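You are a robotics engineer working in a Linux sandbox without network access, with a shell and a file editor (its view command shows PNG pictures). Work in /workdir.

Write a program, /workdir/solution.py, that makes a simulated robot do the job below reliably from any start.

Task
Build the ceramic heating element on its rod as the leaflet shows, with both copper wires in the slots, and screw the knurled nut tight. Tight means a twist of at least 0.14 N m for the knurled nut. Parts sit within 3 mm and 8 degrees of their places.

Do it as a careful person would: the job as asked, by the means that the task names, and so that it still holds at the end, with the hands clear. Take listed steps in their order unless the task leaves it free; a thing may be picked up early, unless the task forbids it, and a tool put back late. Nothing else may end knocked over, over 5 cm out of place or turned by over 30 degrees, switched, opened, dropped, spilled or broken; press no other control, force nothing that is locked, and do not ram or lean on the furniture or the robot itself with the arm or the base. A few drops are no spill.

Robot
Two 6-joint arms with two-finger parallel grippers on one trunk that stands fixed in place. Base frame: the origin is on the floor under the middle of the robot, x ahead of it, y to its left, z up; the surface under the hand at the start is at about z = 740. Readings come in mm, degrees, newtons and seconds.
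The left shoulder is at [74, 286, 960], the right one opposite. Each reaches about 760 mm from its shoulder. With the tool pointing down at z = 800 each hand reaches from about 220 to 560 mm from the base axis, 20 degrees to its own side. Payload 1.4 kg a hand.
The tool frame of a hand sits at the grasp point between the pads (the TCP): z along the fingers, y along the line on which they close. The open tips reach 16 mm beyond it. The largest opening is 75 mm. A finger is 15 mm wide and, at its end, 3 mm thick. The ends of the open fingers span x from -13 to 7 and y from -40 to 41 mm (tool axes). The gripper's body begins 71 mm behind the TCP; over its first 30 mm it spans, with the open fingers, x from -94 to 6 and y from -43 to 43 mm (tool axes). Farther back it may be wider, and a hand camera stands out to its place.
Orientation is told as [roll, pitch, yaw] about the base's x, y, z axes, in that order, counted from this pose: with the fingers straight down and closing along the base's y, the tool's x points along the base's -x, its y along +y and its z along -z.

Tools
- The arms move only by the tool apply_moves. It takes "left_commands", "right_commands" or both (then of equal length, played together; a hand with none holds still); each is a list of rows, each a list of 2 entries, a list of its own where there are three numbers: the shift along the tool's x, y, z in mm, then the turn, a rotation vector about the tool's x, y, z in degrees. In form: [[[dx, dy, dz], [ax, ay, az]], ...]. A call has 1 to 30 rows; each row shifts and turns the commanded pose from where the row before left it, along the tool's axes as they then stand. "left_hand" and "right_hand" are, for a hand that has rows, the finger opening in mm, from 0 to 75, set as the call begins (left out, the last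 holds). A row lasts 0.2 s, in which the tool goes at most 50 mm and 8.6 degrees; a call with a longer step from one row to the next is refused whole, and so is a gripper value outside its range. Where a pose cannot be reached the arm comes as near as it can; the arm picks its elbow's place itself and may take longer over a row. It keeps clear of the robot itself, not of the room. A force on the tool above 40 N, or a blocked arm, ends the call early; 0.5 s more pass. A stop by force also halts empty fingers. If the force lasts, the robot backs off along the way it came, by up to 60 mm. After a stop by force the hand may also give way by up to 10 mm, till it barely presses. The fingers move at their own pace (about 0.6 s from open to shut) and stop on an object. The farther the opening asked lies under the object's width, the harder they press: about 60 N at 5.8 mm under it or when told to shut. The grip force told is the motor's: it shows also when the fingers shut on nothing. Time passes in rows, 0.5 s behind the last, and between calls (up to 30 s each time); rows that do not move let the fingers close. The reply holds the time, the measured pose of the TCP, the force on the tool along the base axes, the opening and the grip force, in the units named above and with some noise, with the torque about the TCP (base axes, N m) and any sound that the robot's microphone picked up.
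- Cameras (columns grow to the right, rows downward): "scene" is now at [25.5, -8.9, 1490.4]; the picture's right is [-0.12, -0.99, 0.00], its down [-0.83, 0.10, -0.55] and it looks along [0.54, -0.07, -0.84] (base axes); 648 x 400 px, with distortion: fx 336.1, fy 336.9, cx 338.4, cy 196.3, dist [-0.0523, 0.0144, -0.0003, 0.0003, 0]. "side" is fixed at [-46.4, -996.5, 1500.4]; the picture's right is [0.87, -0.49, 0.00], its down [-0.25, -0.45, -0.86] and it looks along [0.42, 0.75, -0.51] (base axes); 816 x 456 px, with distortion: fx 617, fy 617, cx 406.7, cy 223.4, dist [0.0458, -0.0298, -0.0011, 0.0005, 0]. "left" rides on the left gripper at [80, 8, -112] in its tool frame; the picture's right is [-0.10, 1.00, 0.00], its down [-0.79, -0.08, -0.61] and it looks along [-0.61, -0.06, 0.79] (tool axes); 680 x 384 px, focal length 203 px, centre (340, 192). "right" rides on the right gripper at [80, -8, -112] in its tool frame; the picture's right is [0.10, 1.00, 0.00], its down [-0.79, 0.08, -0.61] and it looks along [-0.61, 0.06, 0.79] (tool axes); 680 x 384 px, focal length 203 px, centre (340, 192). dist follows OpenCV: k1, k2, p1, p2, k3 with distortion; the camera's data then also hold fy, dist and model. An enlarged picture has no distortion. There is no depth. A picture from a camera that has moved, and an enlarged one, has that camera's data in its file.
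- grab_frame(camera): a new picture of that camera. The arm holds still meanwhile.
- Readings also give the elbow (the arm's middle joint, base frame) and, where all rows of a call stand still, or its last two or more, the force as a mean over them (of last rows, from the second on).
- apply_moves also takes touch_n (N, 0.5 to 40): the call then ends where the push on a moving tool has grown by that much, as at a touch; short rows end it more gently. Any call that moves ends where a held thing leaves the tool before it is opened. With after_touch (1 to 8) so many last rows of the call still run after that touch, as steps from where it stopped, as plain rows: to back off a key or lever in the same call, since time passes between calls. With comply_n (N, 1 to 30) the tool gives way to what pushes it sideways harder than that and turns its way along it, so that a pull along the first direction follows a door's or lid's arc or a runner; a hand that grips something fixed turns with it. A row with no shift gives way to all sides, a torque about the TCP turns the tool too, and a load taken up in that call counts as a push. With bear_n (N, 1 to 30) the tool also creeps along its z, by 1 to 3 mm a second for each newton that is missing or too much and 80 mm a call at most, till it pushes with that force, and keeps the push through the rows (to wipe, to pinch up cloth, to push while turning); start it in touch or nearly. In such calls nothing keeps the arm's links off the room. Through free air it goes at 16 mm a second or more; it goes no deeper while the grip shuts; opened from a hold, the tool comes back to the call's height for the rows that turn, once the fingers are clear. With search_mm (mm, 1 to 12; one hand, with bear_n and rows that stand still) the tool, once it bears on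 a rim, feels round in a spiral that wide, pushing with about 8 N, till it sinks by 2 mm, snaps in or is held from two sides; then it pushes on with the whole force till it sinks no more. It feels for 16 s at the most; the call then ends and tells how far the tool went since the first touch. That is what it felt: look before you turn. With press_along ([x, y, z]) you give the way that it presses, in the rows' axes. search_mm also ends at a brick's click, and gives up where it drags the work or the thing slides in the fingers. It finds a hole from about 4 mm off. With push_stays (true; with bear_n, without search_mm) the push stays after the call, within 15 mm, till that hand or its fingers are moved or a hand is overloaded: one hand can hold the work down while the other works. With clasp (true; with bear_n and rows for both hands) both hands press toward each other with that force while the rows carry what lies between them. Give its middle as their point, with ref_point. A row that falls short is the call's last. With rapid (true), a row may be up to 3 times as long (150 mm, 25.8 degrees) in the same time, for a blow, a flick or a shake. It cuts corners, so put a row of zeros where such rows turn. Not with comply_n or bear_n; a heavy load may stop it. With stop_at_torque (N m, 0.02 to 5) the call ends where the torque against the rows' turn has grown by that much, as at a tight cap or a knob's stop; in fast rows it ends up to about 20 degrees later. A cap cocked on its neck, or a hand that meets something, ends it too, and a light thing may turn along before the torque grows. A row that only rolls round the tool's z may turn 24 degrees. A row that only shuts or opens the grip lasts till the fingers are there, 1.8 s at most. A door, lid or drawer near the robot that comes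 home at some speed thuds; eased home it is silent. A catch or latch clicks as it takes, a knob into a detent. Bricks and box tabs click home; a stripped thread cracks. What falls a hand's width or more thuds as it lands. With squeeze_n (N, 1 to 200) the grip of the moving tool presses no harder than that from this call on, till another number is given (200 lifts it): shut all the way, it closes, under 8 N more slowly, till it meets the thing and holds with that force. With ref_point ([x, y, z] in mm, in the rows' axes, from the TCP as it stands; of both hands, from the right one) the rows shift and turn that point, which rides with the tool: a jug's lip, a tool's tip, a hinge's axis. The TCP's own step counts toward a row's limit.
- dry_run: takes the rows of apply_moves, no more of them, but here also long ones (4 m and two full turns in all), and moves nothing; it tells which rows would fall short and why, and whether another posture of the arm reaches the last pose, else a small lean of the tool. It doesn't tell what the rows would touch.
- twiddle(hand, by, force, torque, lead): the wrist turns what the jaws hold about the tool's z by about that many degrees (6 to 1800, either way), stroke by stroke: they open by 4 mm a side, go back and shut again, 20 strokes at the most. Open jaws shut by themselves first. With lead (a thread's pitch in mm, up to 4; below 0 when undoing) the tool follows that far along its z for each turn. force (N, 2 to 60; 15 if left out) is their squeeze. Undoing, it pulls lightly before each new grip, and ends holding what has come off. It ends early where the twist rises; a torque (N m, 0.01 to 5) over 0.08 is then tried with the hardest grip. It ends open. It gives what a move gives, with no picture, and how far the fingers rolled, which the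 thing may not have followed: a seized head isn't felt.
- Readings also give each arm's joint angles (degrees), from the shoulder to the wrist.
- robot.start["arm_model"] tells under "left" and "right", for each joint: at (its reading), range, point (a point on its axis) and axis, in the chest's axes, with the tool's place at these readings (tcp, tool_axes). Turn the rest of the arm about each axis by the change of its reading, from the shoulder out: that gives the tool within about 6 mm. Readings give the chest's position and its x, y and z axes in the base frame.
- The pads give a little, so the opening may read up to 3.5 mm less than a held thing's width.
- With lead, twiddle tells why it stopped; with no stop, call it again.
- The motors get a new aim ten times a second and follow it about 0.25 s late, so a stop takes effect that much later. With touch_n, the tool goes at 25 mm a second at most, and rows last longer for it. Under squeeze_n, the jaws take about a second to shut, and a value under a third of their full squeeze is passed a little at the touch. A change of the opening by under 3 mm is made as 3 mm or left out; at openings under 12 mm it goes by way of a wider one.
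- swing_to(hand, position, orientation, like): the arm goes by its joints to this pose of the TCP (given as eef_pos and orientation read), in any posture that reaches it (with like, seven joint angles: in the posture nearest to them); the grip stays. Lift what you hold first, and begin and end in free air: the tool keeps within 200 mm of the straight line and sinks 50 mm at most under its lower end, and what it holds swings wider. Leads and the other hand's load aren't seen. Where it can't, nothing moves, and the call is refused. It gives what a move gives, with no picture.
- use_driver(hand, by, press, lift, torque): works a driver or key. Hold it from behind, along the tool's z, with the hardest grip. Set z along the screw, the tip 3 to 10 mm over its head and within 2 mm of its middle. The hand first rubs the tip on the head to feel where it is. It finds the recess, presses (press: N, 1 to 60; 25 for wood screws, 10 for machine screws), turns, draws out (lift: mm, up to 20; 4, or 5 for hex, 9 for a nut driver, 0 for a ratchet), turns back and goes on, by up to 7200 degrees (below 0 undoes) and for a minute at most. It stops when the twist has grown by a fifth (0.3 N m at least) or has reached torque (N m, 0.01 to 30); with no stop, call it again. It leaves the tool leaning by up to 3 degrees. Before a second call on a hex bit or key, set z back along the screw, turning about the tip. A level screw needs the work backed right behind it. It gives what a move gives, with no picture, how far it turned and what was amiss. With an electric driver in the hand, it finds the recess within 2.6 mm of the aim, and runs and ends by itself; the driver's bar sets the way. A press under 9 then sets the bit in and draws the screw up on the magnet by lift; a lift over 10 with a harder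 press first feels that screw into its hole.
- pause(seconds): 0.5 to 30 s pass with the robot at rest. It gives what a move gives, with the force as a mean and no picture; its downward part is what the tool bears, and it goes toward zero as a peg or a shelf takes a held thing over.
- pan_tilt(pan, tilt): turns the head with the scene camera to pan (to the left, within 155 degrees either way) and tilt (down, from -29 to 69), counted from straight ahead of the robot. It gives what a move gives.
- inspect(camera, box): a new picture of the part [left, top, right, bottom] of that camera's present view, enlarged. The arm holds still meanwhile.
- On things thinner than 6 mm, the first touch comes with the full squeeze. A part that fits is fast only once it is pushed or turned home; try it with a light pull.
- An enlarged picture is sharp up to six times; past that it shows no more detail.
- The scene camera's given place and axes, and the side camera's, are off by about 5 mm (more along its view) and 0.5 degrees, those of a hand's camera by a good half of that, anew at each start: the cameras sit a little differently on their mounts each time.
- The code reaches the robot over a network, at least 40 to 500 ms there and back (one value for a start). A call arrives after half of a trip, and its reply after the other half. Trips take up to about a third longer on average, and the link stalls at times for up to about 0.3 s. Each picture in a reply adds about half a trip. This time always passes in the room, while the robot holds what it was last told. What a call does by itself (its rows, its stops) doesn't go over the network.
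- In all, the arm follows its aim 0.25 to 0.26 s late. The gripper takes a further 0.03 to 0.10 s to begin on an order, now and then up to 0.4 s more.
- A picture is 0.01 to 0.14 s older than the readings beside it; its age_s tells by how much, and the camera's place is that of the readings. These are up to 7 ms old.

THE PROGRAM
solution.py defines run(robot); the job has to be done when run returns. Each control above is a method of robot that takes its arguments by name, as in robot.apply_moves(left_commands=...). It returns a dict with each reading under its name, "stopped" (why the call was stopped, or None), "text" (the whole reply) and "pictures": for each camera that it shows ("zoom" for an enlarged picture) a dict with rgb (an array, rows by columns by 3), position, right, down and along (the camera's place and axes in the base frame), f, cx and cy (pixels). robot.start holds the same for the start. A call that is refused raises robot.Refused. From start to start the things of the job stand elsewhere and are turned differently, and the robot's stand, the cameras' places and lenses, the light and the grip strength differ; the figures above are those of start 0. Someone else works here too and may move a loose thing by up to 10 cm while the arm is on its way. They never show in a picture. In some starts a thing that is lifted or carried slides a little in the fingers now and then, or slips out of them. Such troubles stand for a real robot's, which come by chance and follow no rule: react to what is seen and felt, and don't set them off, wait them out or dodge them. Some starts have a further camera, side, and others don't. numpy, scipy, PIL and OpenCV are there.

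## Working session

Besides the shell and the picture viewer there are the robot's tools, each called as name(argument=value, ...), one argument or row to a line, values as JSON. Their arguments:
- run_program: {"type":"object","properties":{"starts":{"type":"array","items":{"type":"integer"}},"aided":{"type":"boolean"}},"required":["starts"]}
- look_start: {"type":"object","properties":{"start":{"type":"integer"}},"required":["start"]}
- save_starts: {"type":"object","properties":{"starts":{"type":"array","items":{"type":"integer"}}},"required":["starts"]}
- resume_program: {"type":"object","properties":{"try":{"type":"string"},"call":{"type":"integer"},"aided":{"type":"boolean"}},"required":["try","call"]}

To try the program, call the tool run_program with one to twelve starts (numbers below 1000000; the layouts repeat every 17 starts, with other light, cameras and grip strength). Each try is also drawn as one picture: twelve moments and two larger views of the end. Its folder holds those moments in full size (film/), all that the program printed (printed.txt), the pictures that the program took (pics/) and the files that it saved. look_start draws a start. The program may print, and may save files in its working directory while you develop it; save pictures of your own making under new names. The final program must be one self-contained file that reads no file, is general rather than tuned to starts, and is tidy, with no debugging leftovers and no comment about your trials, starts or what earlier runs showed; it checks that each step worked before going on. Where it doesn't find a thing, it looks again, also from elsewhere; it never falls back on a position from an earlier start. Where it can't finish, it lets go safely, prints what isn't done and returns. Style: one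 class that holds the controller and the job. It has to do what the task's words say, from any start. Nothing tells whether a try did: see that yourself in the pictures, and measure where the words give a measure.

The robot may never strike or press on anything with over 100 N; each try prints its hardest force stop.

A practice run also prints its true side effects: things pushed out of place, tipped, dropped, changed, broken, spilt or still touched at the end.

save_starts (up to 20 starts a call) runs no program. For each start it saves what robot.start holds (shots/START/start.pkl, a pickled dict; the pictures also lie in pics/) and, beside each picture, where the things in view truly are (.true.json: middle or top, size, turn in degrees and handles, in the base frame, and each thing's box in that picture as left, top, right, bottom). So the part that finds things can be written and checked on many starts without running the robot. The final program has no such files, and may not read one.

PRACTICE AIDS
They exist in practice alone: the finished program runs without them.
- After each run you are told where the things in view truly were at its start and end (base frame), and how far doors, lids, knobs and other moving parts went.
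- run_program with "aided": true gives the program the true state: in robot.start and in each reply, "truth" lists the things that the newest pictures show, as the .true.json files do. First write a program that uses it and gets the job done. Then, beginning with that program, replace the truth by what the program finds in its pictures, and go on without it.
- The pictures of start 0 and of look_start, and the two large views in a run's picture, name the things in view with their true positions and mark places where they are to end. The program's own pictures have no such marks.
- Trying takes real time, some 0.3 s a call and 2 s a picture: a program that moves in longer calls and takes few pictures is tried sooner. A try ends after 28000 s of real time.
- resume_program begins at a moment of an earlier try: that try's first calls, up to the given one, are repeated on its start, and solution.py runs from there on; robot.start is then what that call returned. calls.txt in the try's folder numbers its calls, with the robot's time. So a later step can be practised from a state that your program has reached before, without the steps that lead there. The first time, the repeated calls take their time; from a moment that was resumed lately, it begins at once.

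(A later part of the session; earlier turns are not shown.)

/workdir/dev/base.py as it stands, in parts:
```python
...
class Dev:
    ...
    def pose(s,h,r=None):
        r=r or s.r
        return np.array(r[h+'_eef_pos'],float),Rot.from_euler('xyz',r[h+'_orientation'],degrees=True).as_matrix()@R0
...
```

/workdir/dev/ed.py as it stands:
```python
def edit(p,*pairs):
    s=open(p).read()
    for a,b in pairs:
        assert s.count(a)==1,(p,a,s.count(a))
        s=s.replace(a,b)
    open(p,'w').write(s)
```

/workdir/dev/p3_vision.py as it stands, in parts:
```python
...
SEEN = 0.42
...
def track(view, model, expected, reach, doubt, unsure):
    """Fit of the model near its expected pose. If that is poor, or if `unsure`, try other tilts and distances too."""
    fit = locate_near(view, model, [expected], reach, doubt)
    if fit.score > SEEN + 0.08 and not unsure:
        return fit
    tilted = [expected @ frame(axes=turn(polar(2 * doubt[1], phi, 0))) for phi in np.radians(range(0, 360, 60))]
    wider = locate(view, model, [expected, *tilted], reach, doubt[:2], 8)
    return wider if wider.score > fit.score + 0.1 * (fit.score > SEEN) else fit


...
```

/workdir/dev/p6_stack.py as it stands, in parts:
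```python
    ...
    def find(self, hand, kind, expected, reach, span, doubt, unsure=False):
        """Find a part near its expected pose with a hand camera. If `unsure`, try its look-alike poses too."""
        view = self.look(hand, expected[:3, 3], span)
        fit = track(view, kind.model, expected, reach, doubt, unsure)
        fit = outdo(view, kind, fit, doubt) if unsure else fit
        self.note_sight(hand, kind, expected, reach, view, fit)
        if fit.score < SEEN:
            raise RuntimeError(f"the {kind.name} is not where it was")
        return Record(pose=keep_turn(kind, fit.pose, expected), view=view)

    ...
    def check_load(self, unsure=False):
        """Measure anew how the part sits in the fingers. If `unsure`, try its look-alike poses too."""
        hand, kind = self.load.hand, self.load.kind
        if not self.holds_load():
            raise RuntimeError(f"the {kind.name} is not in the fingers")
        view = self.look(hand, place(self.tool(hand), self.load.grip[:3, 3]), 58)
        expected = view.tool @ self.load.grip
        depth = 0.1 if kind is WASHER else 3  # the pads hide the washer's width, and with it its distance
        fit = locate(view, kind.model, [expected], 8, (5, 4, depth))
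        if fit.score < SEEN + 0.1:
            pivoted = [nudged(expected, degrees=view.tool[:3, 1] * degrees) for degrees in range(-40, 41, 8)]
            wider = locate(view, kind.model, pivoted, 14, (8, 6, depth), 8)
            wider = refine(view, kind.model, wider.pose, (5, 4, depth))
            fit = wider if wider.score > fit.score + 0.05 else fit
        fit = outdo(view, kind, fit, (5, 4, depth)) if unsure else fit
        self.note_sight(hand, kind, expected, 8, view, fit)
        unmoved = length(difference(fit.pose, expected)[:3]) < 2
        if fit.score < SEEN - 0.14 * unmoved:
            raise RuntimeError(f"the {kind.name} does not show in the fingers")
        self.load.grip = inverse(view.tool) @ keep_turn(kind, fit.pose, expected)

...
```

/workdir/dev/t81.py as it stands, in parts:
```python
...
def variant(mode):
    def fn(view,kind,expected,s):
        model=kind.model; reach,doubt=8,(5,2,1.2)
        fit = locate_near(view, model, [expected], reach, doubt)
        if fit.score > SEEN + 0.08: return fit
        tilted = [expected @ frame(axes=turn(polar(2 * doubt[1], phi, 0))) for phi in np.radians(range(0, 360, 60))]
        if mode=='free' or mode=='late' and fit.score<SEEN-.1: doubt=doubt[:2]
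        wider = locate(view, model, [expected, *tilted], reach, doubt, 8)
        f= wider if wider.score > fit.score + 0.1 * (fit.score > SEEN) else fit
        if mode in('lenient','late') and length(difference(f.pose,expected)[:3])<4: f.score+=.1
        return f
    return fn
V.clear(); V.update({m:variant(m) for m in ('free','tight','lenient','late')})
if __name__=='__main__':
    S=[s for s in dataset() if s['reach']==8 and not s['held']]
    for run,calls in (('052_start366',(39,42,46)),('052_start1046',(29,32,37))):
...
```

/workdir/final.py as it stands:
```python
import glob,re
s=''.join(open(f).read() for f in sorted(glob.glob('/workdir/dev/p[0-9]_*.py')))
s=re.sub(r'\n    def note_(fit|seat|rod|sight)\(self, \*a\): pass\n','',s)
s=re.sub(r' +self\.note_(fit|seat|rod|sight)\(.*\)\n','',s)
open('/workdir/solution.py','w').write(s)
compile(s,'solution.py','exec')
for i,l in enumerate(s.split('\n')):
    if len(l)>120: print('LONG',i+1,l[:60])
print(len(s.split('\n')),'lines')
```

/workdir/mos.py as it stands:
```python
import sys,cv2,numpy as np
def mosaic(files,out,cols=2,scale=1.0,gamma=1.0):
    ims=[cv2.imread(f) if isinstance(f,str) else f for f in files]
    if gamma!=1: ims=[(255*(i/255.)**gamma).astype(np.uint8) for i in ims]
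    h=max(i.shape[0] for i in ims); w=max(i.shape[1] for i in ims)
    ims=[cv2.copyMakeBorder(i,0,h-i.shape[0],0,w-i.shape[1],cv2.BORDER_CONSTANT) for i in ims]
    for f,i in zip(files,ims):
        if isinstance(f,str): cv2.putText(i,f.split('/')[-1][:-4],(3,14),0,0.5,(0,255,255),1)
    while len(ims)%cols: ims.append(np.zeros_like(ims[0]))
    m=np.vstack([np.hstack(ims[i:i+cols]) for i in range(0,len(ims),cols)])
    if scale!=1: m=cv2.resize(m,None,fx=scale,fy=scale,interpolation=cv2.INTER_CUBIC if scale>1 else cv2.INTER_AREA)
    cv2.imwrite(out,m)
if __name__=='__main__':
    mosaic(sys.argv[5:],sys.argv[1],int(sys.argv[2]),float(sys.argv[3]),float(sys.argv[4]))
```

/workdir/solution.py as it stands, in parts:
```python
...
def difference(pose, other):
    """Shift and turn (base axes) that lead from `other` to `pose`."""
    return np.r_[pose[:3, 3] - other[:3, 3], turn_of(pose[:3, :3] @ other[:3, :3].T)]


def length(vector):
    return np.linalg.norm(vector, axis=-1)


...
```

```bash
cd /workdir/dev && python3 - <<'E'
from ed import edit
edit('p3_vision.py',
('''    """Fit of the model near its expected pose. If that is poor, or if `unsure`, try other tilts and distances too."""''',
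 '''    """Fit of the model near its expected pose. If that is poor, or if `unsure`, try other tilts too."""'''),
('''reach, doubt[:2], 8)
    return wider if wider.score > fit.score + 0.1 * (fit.score > SEEN) else fit
''','''reach, doubt, 8)
    return wider if wider.score > fit.score + 0.1 * (fit.score > SEEN) else fit


def is_seen(fit, expected):
    """Whether a fit counts. It may be fainter if it has the thing just where that was expected."""
    return fit.score > SEEN - 0.14 * (length(difference(fit.pose, expected)[:3]) < 3)
'''))
edit('p6_stack.py',
('''        if fit.score < SEEN:
            raise RuntimeError(f"the {kind.name} is not where it was")''','''        if not is_seen(fit, expected):
            raise RuntimeError(f"the {kind.name} is not where it was")'''),
('''        unmoved = length(difference(fit.pose, expected)[:3]) < 2
        if fit.score < SEEN - 0.14 * unmoved:
''','''        if not is_seen(fit, expected):
'''))
E
cd .. && python3 final.py && cp solution.py bak/final_d.py && mkdir -p bak/dev_d && cp dev/p[0-9]_*.py bak/dev_d/ && grep -n "note_" solution.py; python3 -m pyflakes solution.py 2>&1 | head
```

```text
1593 lines
python3.13: No module named pyflakes
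```

run_program(
  starts=[374,375,376,377,378,379,380,381,382,383,384,385],
)

```text
start 374: the program ran to its end; ended at 1280 s after 673 calls; force stops 0; side effects: none; picture: runs/053_start374/film.png
truly, at the start (base frame, mm): cold spacer middle [382.0, 55.0, 760.0], turned 141.0 degrees; wound bobbin middle [493.0, 160.0, 766.0], turned -31.0 degrees; wound bobbin middle [571.0, -28.0, 766.0], turned 73.0 degrees; wound bobbin middle [686.0, -137.0, 757.0], turned -87.0 degrees; end disc middle [550.0, -310.0, 767.0], turned -90.0 degrees; thick washer middle [460.0, -210.0, 763.0], turned -90.0 degrees; knurled nut middle [396.0, -57.0, 759.0], turned -78.0 degrees; blue t-shirt middle [472.0, -548.0, 784.0], its own corners (two of the hem, then the upper outer ends) [[378.0, -556.0, 743.0], [482.0, -529.0, 742.0], [391.0, -676.0, 752.0], [403.0, -488.0, 741.0]], the middle of its top edge [582.0, -579.0, 744.0], 12% lying open
truly, at the end (base frame, mm): cold spacer middle [520.0, -99.0, 789.0], turned 87.0 degrees; wound bobbin middle [520.0, -100.0, 814.0], turned -91.0 degrees; wound bobbin middle [520.0, -100.0, 842.0], turned 88.0 degrees; wound bobbin middle [520.0, -100.0, 870.0], turned -91.0 degrees; end disc middle [520.0, -100.0, 890.0], turned -110.0 degrees; thick washer middle [520.0, -100.0, 898.0], turned -73.0 degrees; knurled nut middle [520.0, -100.0, 908.0], turned -45.0 degrees; blue t-shirt middle [472.0, -548.0, 784.0], its own corners (two of the hem, then the upper outer ends) [[378.0, -556.0, 743.0], [482.0, -529.0, 742.0], [391.0, -676.0, 752.0], [403.0, -488.0, 741.0]], the middle of its top edge [582.0, -579.0, 744.0], 12% lying open
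Setback: the wound bobbin is not where it was
The nut is seated and withstands a twist of 0.29 N m.
The element is built and its nut is tight.

start 375: the program ran to its end; ended at 757 s after 481 calls; force stops 0; side effects: none; picture: runs/053_start375/film.png
truly, at the start (base frame, mm): cold spacer middle [503.0, 117.0, 763.0], turned 6.0 degrees; wound bobbin middle [411.0, 176.0, 766.0], turned 101.0 degrees; wound bobbin middle [479.0, 189.0, 766.0], turned 7.0 degrees; wound bobbin middle [569.0, -74.0, 766.0], turned -65.0 degrees; end disc middle [550.0, -210.0, 767.0], turned -90.0 degrees; thick washer middle [460.0, -110.0, 763.0], turned -90.0 degrees; knurled nut middle [509.0, -163.0, 759.0], turned -168.0 degrees; blue t-shirt middle [472.0, -448.0, 784.0], its own corners (two of the hem, then the upper outer ends) [[378.0, -456.0, 743.0], [482.0, -429.0, 742.0], [391.0, -576.0, 752.0], [403.0, -388.0, 741.0]], the middle of its top edge [582.0, -479.0, 744.0], 12% lying open; folded blue t-shirt middle [381.0, -802.0, 769.0], turned -89.0 degrees; folded blue t-shirt middle [387.0, -798.0, 749.0], turned -91.0 degrees
truly, at the end (base frame, mm): cold spacer middle [519.0, -1.0, 789.0], turned 89.0 degrees; wound bobbin middle [521.0, 0.0, 814.0], turned 89.0 degrees; wound bobbin middle [520.0, -1.0, 870.0], turned -91.0 degrees; wound bobbin middle [520.0, -1.0, 842.0], turned -91.0 degrees; end disc middle [520.0, -1.0, 890.0], turned -35.0 degrees; thick washer middle [520.0, -1.0, 898.0], turned -79.0 degrees; knurled nut middle [520.0, 0.0, 908.0], turned -138.0 degrees; blue t-shirt middle [472.0, -448.0, 784.0], its own corners (two of the hem, then the upper outer ends) [[378.0, -456.0, 743.0], [482.0, -429.0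, 742.0], [391.0, -576.0, 752.0], [403.0, -388.0, 741.0]], the middle of its top edge [582.0, -479.0, 744.0], 12% lying open
The nut is seated and withstands a twist of 0.29 N m.
The element is built and its nut is tight.

start 376: the program ran to its end; ended at 1018 s after 542 calls; force stops 0; side effects: none; picture: runs/053_start376/film.png
truly, at the start (base frame, mm): cold spacer middle [513.0, 13.0, 763.0], turned -66.0 degrees; wound bobbin middle [608.0, -222.0, 766.0], turned 89.0 degrees; wound bobbin middle [471.0, 128.0, 766.0], turned 112.0 degrees; wound bobbin middle [625.0, -94.0, 766.0], turned 67.0 degrees; end disc middle [550.0, -310.0, 767.0], turned -90.0 degrees; thick washer middle [460.0, -210.0, 763.0], turned -90.0 degrees; knurled nut middle [394.0, -264.0, 759.0], turned 111.0 degrees; blue t-shirt middle [472.0, -548.0, 784.0], its own corners (two of the hem, then the upper outer ends) [[378.0, -556.0, 743.0], [482.0, -529.0, 742.0], [391.0, -676.0, 752.0], [403.0, -488.0, 741.0]], the middle of its top edge [582.0, -579.0, 744.0], 12% lying open
truly, at the end (base frame, mm): cold spacer middle [520.0, -100.0, 789.0], turned -92.0 degrees; wound bobbin middle [520.0, -101.0, 814.0], turned 89.0 degrees; wound bobbin middle [521.0, -101.0, 842.0], turned 89.0 degrees; wound bobbin middle [520.0, -101.0, 870.0], turned 88.0 degrees; end disc middle [520.0, -101.0, 890.0], turned -109.0 degrees; thick washer middle [520.0, -101.0, 898.0], turned -44.0 degrees; knurled nut middle [520.0, -100.0, 908.0], turned 106.0 degrees; blue t-shirt middle [472.0, -548.0, 784.0], its own corners (two of the hem, then the upper outer ends) [[378.0, -556.0, 743.0], [482.0, -529.0, 742.0], [391.0, -676.0, 752.0], [403.0, -488.0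, 741.0]], the middle of its top edge [582.0, -579.0, 744.0], 12% lying open
The nut is seated and withstands a twist of 0.36 N m.
The element is built and its nut is tight.

start 377: the program ran to its end; ended at 926 s after 572 calls; force stops 0; side effects: none; picture: runs/053_start377/film.png
truly, at the start (base frame, mm): cold spacer middle [624.0, -198.0, 763.0], turned -177.0 degrees; wound bobbin middle [472.0, 154.0, 766.0], turned 71.0 degrees; wound bobbin middle [408.0, 180.0, 766.0], turned -130.0 degrees; wound bobbin middle [525.0, 188.0, 766.0], turned -2.0 degrees; end disc middle [550.0, -210.0, 767.0], turned -90.0 degrees; thick washer middle [460.0, -110.0, 763.0], turned -90.0 degrees; knurled nut middle [372.0, -66.0, 747.0], turned 1.0 degrees; blue t-shirt middle [472.0, -448.0, 784.0], its own corners (two of the hem, then the upper outer ends) [[378.0, -456.0, 743.0], [482.0, -429.0, 742.0], [391.0, -576.0, 752.0], [403.0, -388.0, 741.0]], the middle of its top edge [582.0, -479.0, 744.0], 12% lying open; element head middle [520.0, 0.0, 833.0], turned -90.0 degrees; element kit board middle [520.0, 0.0, 754.0], turned -90.0 degrees
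truly, at the end (base frame, mm): cold spacer middle [520.0, 0.0, 789.0], turned -93.0 degrees; wound bobbin middle [520.0, 0.0, 814.0], turned 89.0 degrees; wound bobbin middle [520.0, 0.0, 870.0], turned -91.0 degrees; wound bobbin middle [520.0, 0.0, 842.0], turned -92.0 degrees; end disc middle [520.0, 0.0, 890.0], turned -56.0 degrees; thick washer middle [520.0, 0.0, 898.0], turned -85.0 degrees; knurled nut middle [520.0, 0.0, 908.0], turned 4.0 degrees; blue t-shirt middle [472.0, -448.0, 784.0], its own corners (two of the hem, then the upper outer ends) [[378.0, -456.0, 743.0], [482.0, -429.0, 742.0], [391.0, -576.0, 752.0], [403.0, -388.0, 741.0]], the middle of its top edge [582.0, -479.0, 744.0], 12% lying open
Setback: the wound bobbin is not where it was
The nut is seated and withstands a twist of 0.29 N m.
The element is built and its nut is tight.

start 378: the program ran to its end; ended at 1078 s after 683 calls; force stops 0; side effects: none; picture: runs/053_start378/film.png
truly, at the start (base frame, mm): cold spacer middle [569.0, -308.0, 751.0], turned -11.0 degrees; wound bobbin middle [573.0, -81.0, 766.0], turned 169.0 degrees; wound bobbin middle [461.0, 229.0, 766.0], turned -165.0 degrees; wound bobbin middle [584.0, 214.0, 766.0], turned 56.0 degrees; end disc middle [550.0, -210.0, 767.0], turned -90.0 degrees; thick washer middle [460.0, -110.0, 763.0], turned -90.0 degrees; knurled nut middle [370.0, -33.0, 747.0], turned 41.0 degrees; blue t-shirt middle [472.0, -448.0, 784.0], its own corners (two of the hem, then the upper outer ends) [[378.0, -456.0, 743.0], [482.0, -429.0, 742.0], [391.0, -576.0, 752.0], [403.0, -388.0, 741.0]], the middle of its top edge [582.0, -479.0, 744.0], 12% lying open; element head middle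 [520.0, 0.0, 833.0], turned -90.0 degrees; element kit board middle [520.0, 0.0, 754.0], turned -90.0 degrees; folded blue t-shirt middle [381.0, -802.0, 769.0], turned -89.0 degrees; folded blue t-shirt middle [387.0, -798.0, 749.0], turned -91.0 degrees
truly, at the end (base frame, mm): cold spacer middle [520.0, 0.0, 789.0], turned 89.0 degrees; wound bobbin middle [519.0, 0.0, 870.0], turned 89.0 degrees; wound bobbin middle [520.0, 0.0, 842.0], turned 88.0 degrees; wound bobbin middle [520.0, 1.0, 814.0], turned 88.0 degrees; end disc middle [519.0, 0.0, 890.0], turned -96.0 degrees; thick washer middle [519.0, 0.0, 898.0], turned -145.0 degrees; knurled nut middle [520.0, 0.0, 908.0], turned 56.0 degrees; blue t-shirt middle [472.0, -448.0, 784.0], its own corners (two of the hem, then the upper outer ends) [[378.0, -456.0, 743.0], [482.0, -429.0, 742.0], [391.0, -576.0, 752.0], [403.0, -388.0, 741.0]], the middle of its top edge [582.0, -479.0, 744.0], 12% lying open
Setback: stopped in row 10 (left hand): the held thing left the tool; the commanded pose is now the measured one
The nut is seated and withstands a twist of 0.40 N m.
The element is built and its nut is tight.

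start 379: the program ran to its end; ended at 983 s after 534 calls; force stops 0; side effects: none; picture: runs/053_start379/film.png
truly, at the start (base frame, mm): cold spacer middle [567.0, -76.0, 763.0], turned 77.0 degrees; wound bobbin middle [467.0, 259.0, 766.0], turned 63.0 degrees; wound bobbin middle [535.0, 290.0, 754.0], turned 109.0 degrees; wound bobbin middle [620.0, 64.0, 766.0], turned 128.0 degrees; end disc middle [550.0, -210.0, 767.0], turned -90.0 degrees; thick washer middle [460.0, -110.0, 763.0], turned -90.0 degrees; knurled nut middle [505.0, -90.0, 759.0], turned 41.0 degrees; blue t-shirt middle [472.0, -448.0, 784.0], its own corners (two of the hem, then the upper outer ends) [[378.0, -456.0, 743.0], [482.0, -429.0, 742.0], [391.0, -576.0, 752.0], [403.0, -388.0, 741.0]], the middle of its top edge [582.0, -479.0, 744.0], 12% lying open; folded blue t-shirt middle [381.0, -802.0, 769.0], turned -89.0 degrees; folded blue t-shirt middle [387.0, -798.0, 749.0], turned -91.0 degrees
truly, at the end (base frame, mm): cold spacer middle [520.0, 0.0, 789.0], turned 89.0 degrees; wound bobbin middle [520.0, 0.0, 814.0], turned 92.0 degrees; wound bobbin middle [519.0, 0.0, 870.0], turned 87.0 degrees; wound bobbin middle [521.0, 0.0, 842.0], turned 92.0 degrees; end disc middle [520.0, -1.0, 890.0], turned -33.0 degrees; thick washer middle [520.0, -1.0, 898.0], turned -68.0 degrees; knurled nut middle [520.0, 0.0, 908.0], turned 55.0 degrees; blue t-shirt middle [472.0, -448.0, 784.0], its own corners (two of the hem, then the upper outer ends) [[378.0, -456.0, 743.0], [482.0, -429.0, 742.0], [391.0, -576.0, 752.0], [403.0, -388.0, 741.0]], the middle of its top edge [582.0, -479.0, 744.0], 12% lying open
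The nut is seated and withstands a twist of 0.29 N m.
The element is built and its nut is tight.

start 380: the program ran to its end; ended at 1337 s after 840 calls; force stops 0; side effects: none; picture: runs/053_start380/film.png
truly, at the start (base frame, mm): cold spacer middle [409.0, 85.0, 763.0], turned 91.0 degrees; wound bobbin middle [391.0, 189.0, 766.0], turned -62.0 degrees; wound bobbin middle [511.0, 291.0, 754.0], turned 76.0 degrees; wound bobbin middle [597.0, 18.0, 766.0], turned 17.0 degrees; end disc middle [550.0, -210.0, 767.0], turned -90.0 degrees; thick washer middle [460.0, -110.0, 763.0], turned -90.0 degrees; knurled nut middle [420.0, -261.0, 759.0], turned 51.0 degrees; blue t-shirt middle [472.0, -448.0, 784.0], its own corners (two of the hem, then the upper outer ends) [[378.0, -456.0, 743.0], [482.0, -429.0, 742.0], [391.0, -576.0, 752.0], [403.0, -388.0, 741.0]], the middle of its top edge [582.0, -479.0, 744.0], 12% lying open; folded blue t-shirt middle [381.0, -802.0, 769.0], turned -89.0 degrees; folded blue t-shirt middle [387.0, -798.0, 749.0], turned -91.0 degrees
truly, at the end (base frame, mm): cold spacer middle [520.0, 0.0, 789.0], turned 89.0 degrees; wound bobbin middle [521.0, 0.0, 842.0], turned -91.0 degrees; wound bobbin middle [521.0, -1.0, 870.0], turned 90.0 degrees; wound bobbin middle [520.0, -1.0, 814.0], turned 89.0 degrees; end disc middle [521.0, -1.0, 890.0], turned -99.0 degrees; thick washer middle [521.0, -1.0, 898.0], turned -28.0 degrees; knurled nut middle [520.0, 0.0, 908.0], turned 146.0 degrees; blue t-shirt middle [472.0, -448.0, 784.0], its own corners (two of the hem, then the upper outer ends) [[378.0, -456.0, 743.0], [482.0, -429.0, 742.0], [391.0, -576.0, 752.0], [403.0, -388.0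, 741.0]], the middle of its top edge [582.0, -479.0, 744.0], 12% lying open
Setback: stopped in row 4 (left hand): the held thing left the tool; the commanded pose is now the measured one
Setback: stopped in row 5 (right hand): the held thing left the tool; the commanded pose is now the measured one
Setback: stopped in row 6 (left hand): the held thing left the tool; the commanded pose is now the measured one
The nut is seated and withstands a twist of 0.34 N m.
The element is built and its nut is tight.

start 381: the program ran to its end; ended at 981 s after 538 calls; force stops 0; side effects: none; picture: runs/053_start381/film.png
truly, at the start (base frame, mm): cold spacer middle [630.0, 21.0, 763.0], turned -130.0 degrees; wound bobbin middle [638.0, -77.0, 766.0], turned 67.0 degrees; wound bobbin middle [430.0, 197.0, 766.0], turned -140.0 degrees; wound bobbin middle [539.0, 85.0, 766.0], turned -39.0 degrees; end disc middle [550.0, -210.0, 767.0], turned -90.0 degrees; thick washer middle [460.0, -110.0, 763.0], turned -90.0 degrees; knurled nut middle [402.0, -158.0, 759.0], turned 49.0 degrees; element head middle [520.0, 0.0, 833.0], turned -90.0 degrees; element kit board middle [520.0, 0.0, 754.0], turned -90.0 degrees; blue t-shirt middle [472.0, -448.0, 784.0], its own corners (two of the hem, then the upper outer ends) [[378.0, -456.0, 743.0], [482.0, -429.0, 742.0], [391.0, -576.0, 752.0], [403.0, -388.0, 741.0]], the middle of its top edge [582.0, -479.0, 744.0], 12% lying open
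truly, at the end (base frame, mm): cold spacer middle [520.0, 0.0, 789.0], turned -92.0 degrees; wound bobbin middle [520.0, 0.0, 814.0], turned 88.0 degrees; wound bobbin middle [520.0, 0.0, 842.0], turned -91.0 degrees; wound bobbin middle [519.0, 0.0, 870.0], turned -91.0 degrees; end disc middle [519.0, -1.0, 890.0], turned -61.0 degrees; thick washer middle [519.0, -1.0, 898.0], turned -117.0 degrees; knurled nut middle [520.0, 0.0, 908.0], turned 61.0 degrees; blue t-shirt middle [472.0, -448.0, 784.0], its own corners (two of the hem, then the upper outer ends) [[378.0, -456.0, 743.0], [482.0, -429.0, 742.0], [391.0, -576.0, 752.0], [403.0, -388.0, 741.0]], the middle of its top edge [582.0, -479.0, 744.0], 12% lying open
Setback: stopped in row 5 (left hand): the held thing left the tool; the commanded pose is now the measured one
Setback: the wound bobbin is not where it was
The nut is seated and withstands a twist of 0.31 N m.
The element is built and its nut is tight.

start 382: the program ran to its end; ended at 955 s after 525 calls; force stops 0; side effects: none; picture: runs/053_start382/film.png
truly, at the start (base frame, mm): cold spacer middle [631.0, 189.0, 763.0], turned 15.0 degrees; wound bobbin middle [552.0, 241.0, 766.0], turned 51.0 degrees; wound bobbin middle [540.0, 125.0, 766.0], turned 151.0 degrees; wound bobbin middle [447.0, 208.0, 766.0], turned -11.0 degrees; end disc middle [550.0, -210.0, 767.0], turned -90.0 degrees; thick washer middle [460.0, -110.0, 763.0], turned -90.0 degrees; knurled nut middle [400.0, 37.0, 759.0], turned -75.0 degrees; blue t-shirt middle [472.0, -448.0, 784.0], its own corners (two of the hem, then the upper outer ends) [[378.0, -456.0, 743.0], [482.0, -429.0, 742.0], [391.0, -576.0, 752.0],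 [403.0, -388.0, 741.0]], the middle of its top edge [582.0, -479.0, 744.0], 12% lying open; folded blue t-shirt middle [381.0, -802.0, 769.0], turned -89.0 degrees; folded blue t-shirt middle [387.0, -798.0, 749.0], turned -91.0 degrees
truly, at the end (base frame, mm): cold spacer middle [520.0, -1.0, 789.0], turned 91.0 degrees; wound bobbin middle [520.0, -1.0, 814.0], turned 89.0 degrees; wound bobbin middle [520.0, 0.0, 842.0], turned 89.0 degrees; wound bobbin middle [520.0, -1.0, 870.0], turned -91.0 degrees; end disc middle [521.0, 0.0, 890.0], turned -93.0 degrees; thick washer middle [521.0, 0.0, 898.0], turned -131.0 degrees; knurled nut middle [520.0, 0.0, 908.0], turned 28.0 degrees; blue t-shirt middle [472.0, -448.0, 784.0], its own corners (two of the hem, then the upper outer ends) [[378.0, -456.0, 743.0], [482.0, -429.0, 742.0], [391.0, -576.0, 752.0], [403.0, -388.0, 741.0]], the middle of its top edge [582.0, -479.0, 744.0], 12% lying open
Setback: stopped in row 5 (left hand): the held thing left the tool; the commanded pose is now the measured one
The nut is seated and withstands a twist of 0.39 N m.
The element is built and its nut is tight.

start 383: the program ran to its end; ended at 883 s after 545 calls; force stops 0; side effects: none; picture: runs/053_start383/film.png
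truly, at the start (base frame, mm): cold spacer middle [415.0, 204.0, 763.0], turned 168.0 degrees; wound bobbin middle [639.0, 39.0, 766.0], turned 137.0 degrees; wound bobbin middle [401.0, 139.0, 766.0], turned 95.0 degrees; wound bobbin middle [622.0, -62.0, 766.0], turned 75.0 degrees; end disc middle [550.0, -160.0, 767.0], turned -90.0 degrees; thick washer middle [460.0, -60.0, 763.0], turned -90.0 degrees; knurled nut middle [466.0, -231.0, 749.0], turned -84.0 degrees; blue t-shirt middle [472.0, -398.0, 784.0], its own corners (two of the hem, then the upper outer ends) [[378.0, -406.0, 743.0], [482.0, -379.0, 742.0], [391.0, -526.0, 752.0], [403.0, -338.0, 741.0]], the middle of its top edge [582.0, -429.0, 744.0], 12% lying open; element head middle [520.0, 50.0, 833.0], turned -90.0 degrees; element kit board middle [520.0, 50.0, 754.0], turned -90.0 degrees; folded blue t-shirt middle [381.0, -752.0, 769.0], turned -89.0 degrees; folded blue t-shirt middle [387.0, -748.0, 749.0], turned -91.0 degrees
truly, at the end (base frame, mm): cold spacer middle [520.0, 50.0, 789.0], turned -92.0 degrees; wound bobbin middle [520.0, 49.0, 870.0], turned 86.0 degrees; wound bobbin middle [520.0, 49.0, 814.0], turned 89.0 degrees; wound bobbin middle [519.0, 49.0, 842.0], turned 88.0 degrees; end disc middle [520.0, 49.0, 890.0], turned -56.0 degrees; thick washer middle [520.0, 49.0, 898.0], turned -15.0 degrees; knurled nut middle [520.0, 50.0, 908.0], turned 70.0 degrees; blue t-shirt middle [472.0, -398.0, 784.0], its own corners (two of the hem, then the upper outer ends) [[378.0, -406.0, 743.0], [482.0, -379.0, 742.0], [391.0, -526.0, 752.0], [403.0, -338.0, 741.0]], the middle of its top edge [582.0, -429.0, 744.0], 12% lying open
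The nut is seated and withstands a twist of 0.32 N m.
The element is built and its nut is tight.

start 384: the program ran to its end; ended at 1003 s after 514 calls; force stops 0; side effects: none; picture: runs/053_start384/film.png
truly, at the start (base frame, mm): cold spacer middle [493.0, 83.0, 763.0], turned -6.0 degrees; wound bobbin middle [515.0, 283.0, 761.0], turned 55.0 degrees; wound bobbin middle [485.0, 183.0, 766.0], turned 21.0 degrees; wound bobbin middle [619.0, 214.0, 766.0], turned -43.0 degrees; end disc middle [550.0, -210.0, 767.0], turned -90.0 degrees; thick washer middle [460.0, -110.0, 763.0], turned -90.0 degrees; knurled nut middle [436.0, 20.0, 759.0], turned 94.0 degrees; element head middle [520.0, 0.0, 833.0], turned -90.0 degrees; element kit board middle [520.0, 0.0, 754.0], turned -90.0 degrees; blue t-shirt middle [472.0, -448.0, 784.0], its own corners (two of the hem, then the upper outer ends) [[378.0, -456.0, 743.0], [482.0, -429.0, 742.0], [391.0, -576.0, 752.0], [403.0, -388.0, 741.0]], the middle of its top edge [582.0, -479.0, 744.0], 12% lying open
truly, at the end (base frame, mm): cold spacer middle [520.0, 0.0, 789.0], turned 90.0 degrees; wound bobbin middle [520.0, -1.0, 870.0], turned 89.0 degrees; wound bobbin middle [520.0, -1.0, 814.0], turned 91.0 degrees; wound bobbin middle [521.0, -1.0, 842.0], turned -91.0 degrees; end disc middle [519.0, 0.0, 890.0], turned 7.0 degrees; thick washer middle [519.0, 0.0, 898.0], turned -170.0 degrees; knurled nut middle [520.0, 0.0, 908.0], turned 158.0 degrees; blue t-shirt middle [472.0, -448.0, 784.0], its own corners (two of the hem, then the upper outer ends) [[378.0, -456.0, 743.0], [482.0, -429.0, 742.0], [391.0, -576.0, 752.0], [403.0, -388.0, 741.0]], the middle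 of its top edge [582.0, -479.0, 744.0], 12% lying open
The nut is seated and withstands a twist of 0.33 N m.
The element is built and its nut is tight.

start 385: the program ran to its end; ended at 990 s after 512 calls; force stops 0; side effects: none; picture: runs/053_start385/film.png
truly, at the start (base frame, mm): cold spacer middle [567.0, -207.0, 763.0], turned -16.0 degrees; wound bobbin middle [453.0, 157.0, 766.0], turned 130.0 degrees; wound bobbin middle [376.0, 120.0, 761.0], turned -122.0 degrees; wound bobbin middle [634.0, 117.0, 766.0], turned 152.0 degrees; end disc middle [550.0, -260.0, 767.0], turned -90.0 degrees; thick washer middle [460.0, -160.0, 763.0], turned -90.0 degrees; knurled nut middle [391.0, -80.0, 759.0], turned -35.0 degrees; element head middle [520.0, -50.0, 833.0], turned -90.0 degrees; element kit board middle [520.0, -50.0, 754.0], turned -90.0 degrees; blue t-shirt middle [472.0, -498.0, 784.0], its own corners (two of the hem, then the upper outer ends) [[378.0, -506.0, 743.0], [482.0, -479.0, 742.0], [391.0, -626.0, 752.0], [403.0, -438.0, 741.0]], the middle of its top edge [582.0, -529.0, 744.0], 12% lying open
truly, at the end (base frame, mm): cold spacer middle [519.0, -51.0, 789.0], turned -91.0 degrees; wound bobbin middle [520.0, -50.0, 814.0], turned 88.0 degrees; wound bobbin middle [519.0, -50.0, 842.0], turned 89.0 degrees; wound bobbin middle [519.0, -50.0, 870.0], turned 89.0 degrees; end disc middle [519.0, -50.0, 890.0], turned 3.0 degrees; thick washer middle [519.0, -50.0, 898.0], turned -152.0 degrees; knurled nut middle [520.0, -50.0, 908.0], turned -83.0 degrees; blue t-shirt middle [472.0, -498.0, 784.0], its own corners (two of the hem, then the upper outer ends) [[378.0, -506.0, 743.0], [482.0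, -479.0, 742.0], [391.0, -626.0, 752.0], [403.0, -438.0, 741.0]], the middle of its top edge [582.0, -529.0, 744.0], 12% lying open
The nut is seated and withstands a twist of 0.44 N m.
The element is built and its nut is tight.
```

```bash
cd /workdir && cmp solution.py bak/final_d.py && echo same && cat dev/endpics.py && cd dev && OMP_NUM_THREADS=1 python3 endpics.py 053; ls -la ../pics/end_053.png
```

```text
same
import sys,glob,cv2,numpy as np; sys.path.insert(0,'/workdir')
from mos import mosaic
ims=[]
for d in sorted(glob.glob('/workdir/runs/%s_*'%sys.argv[1])):
    f=sorted(glob.glob(d+'/pics/*_zoom.png'),key=lambda p:int(p.split('/')[-1].split('_')[0]))[-2]
    im=cv2.imread(f)[::-1,::-1]; h,w=im.shape[:2]; im=im[:,w//2-h//2:w//2+h//2]
    im=(255*(im/im.max())**.7).astype(np.uint8).copy(); cv2.putText(im,d[-3:],(4,20),0,.7,(0,255,255),2); ims.append(im)
mosaic(ims,'/workdir/pics/end_%s.png'%sys.argv[1],4,0.8)
-rw-r--r-- 1 agent agent 1683955 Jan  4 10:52 ../pics/end_053.png
```

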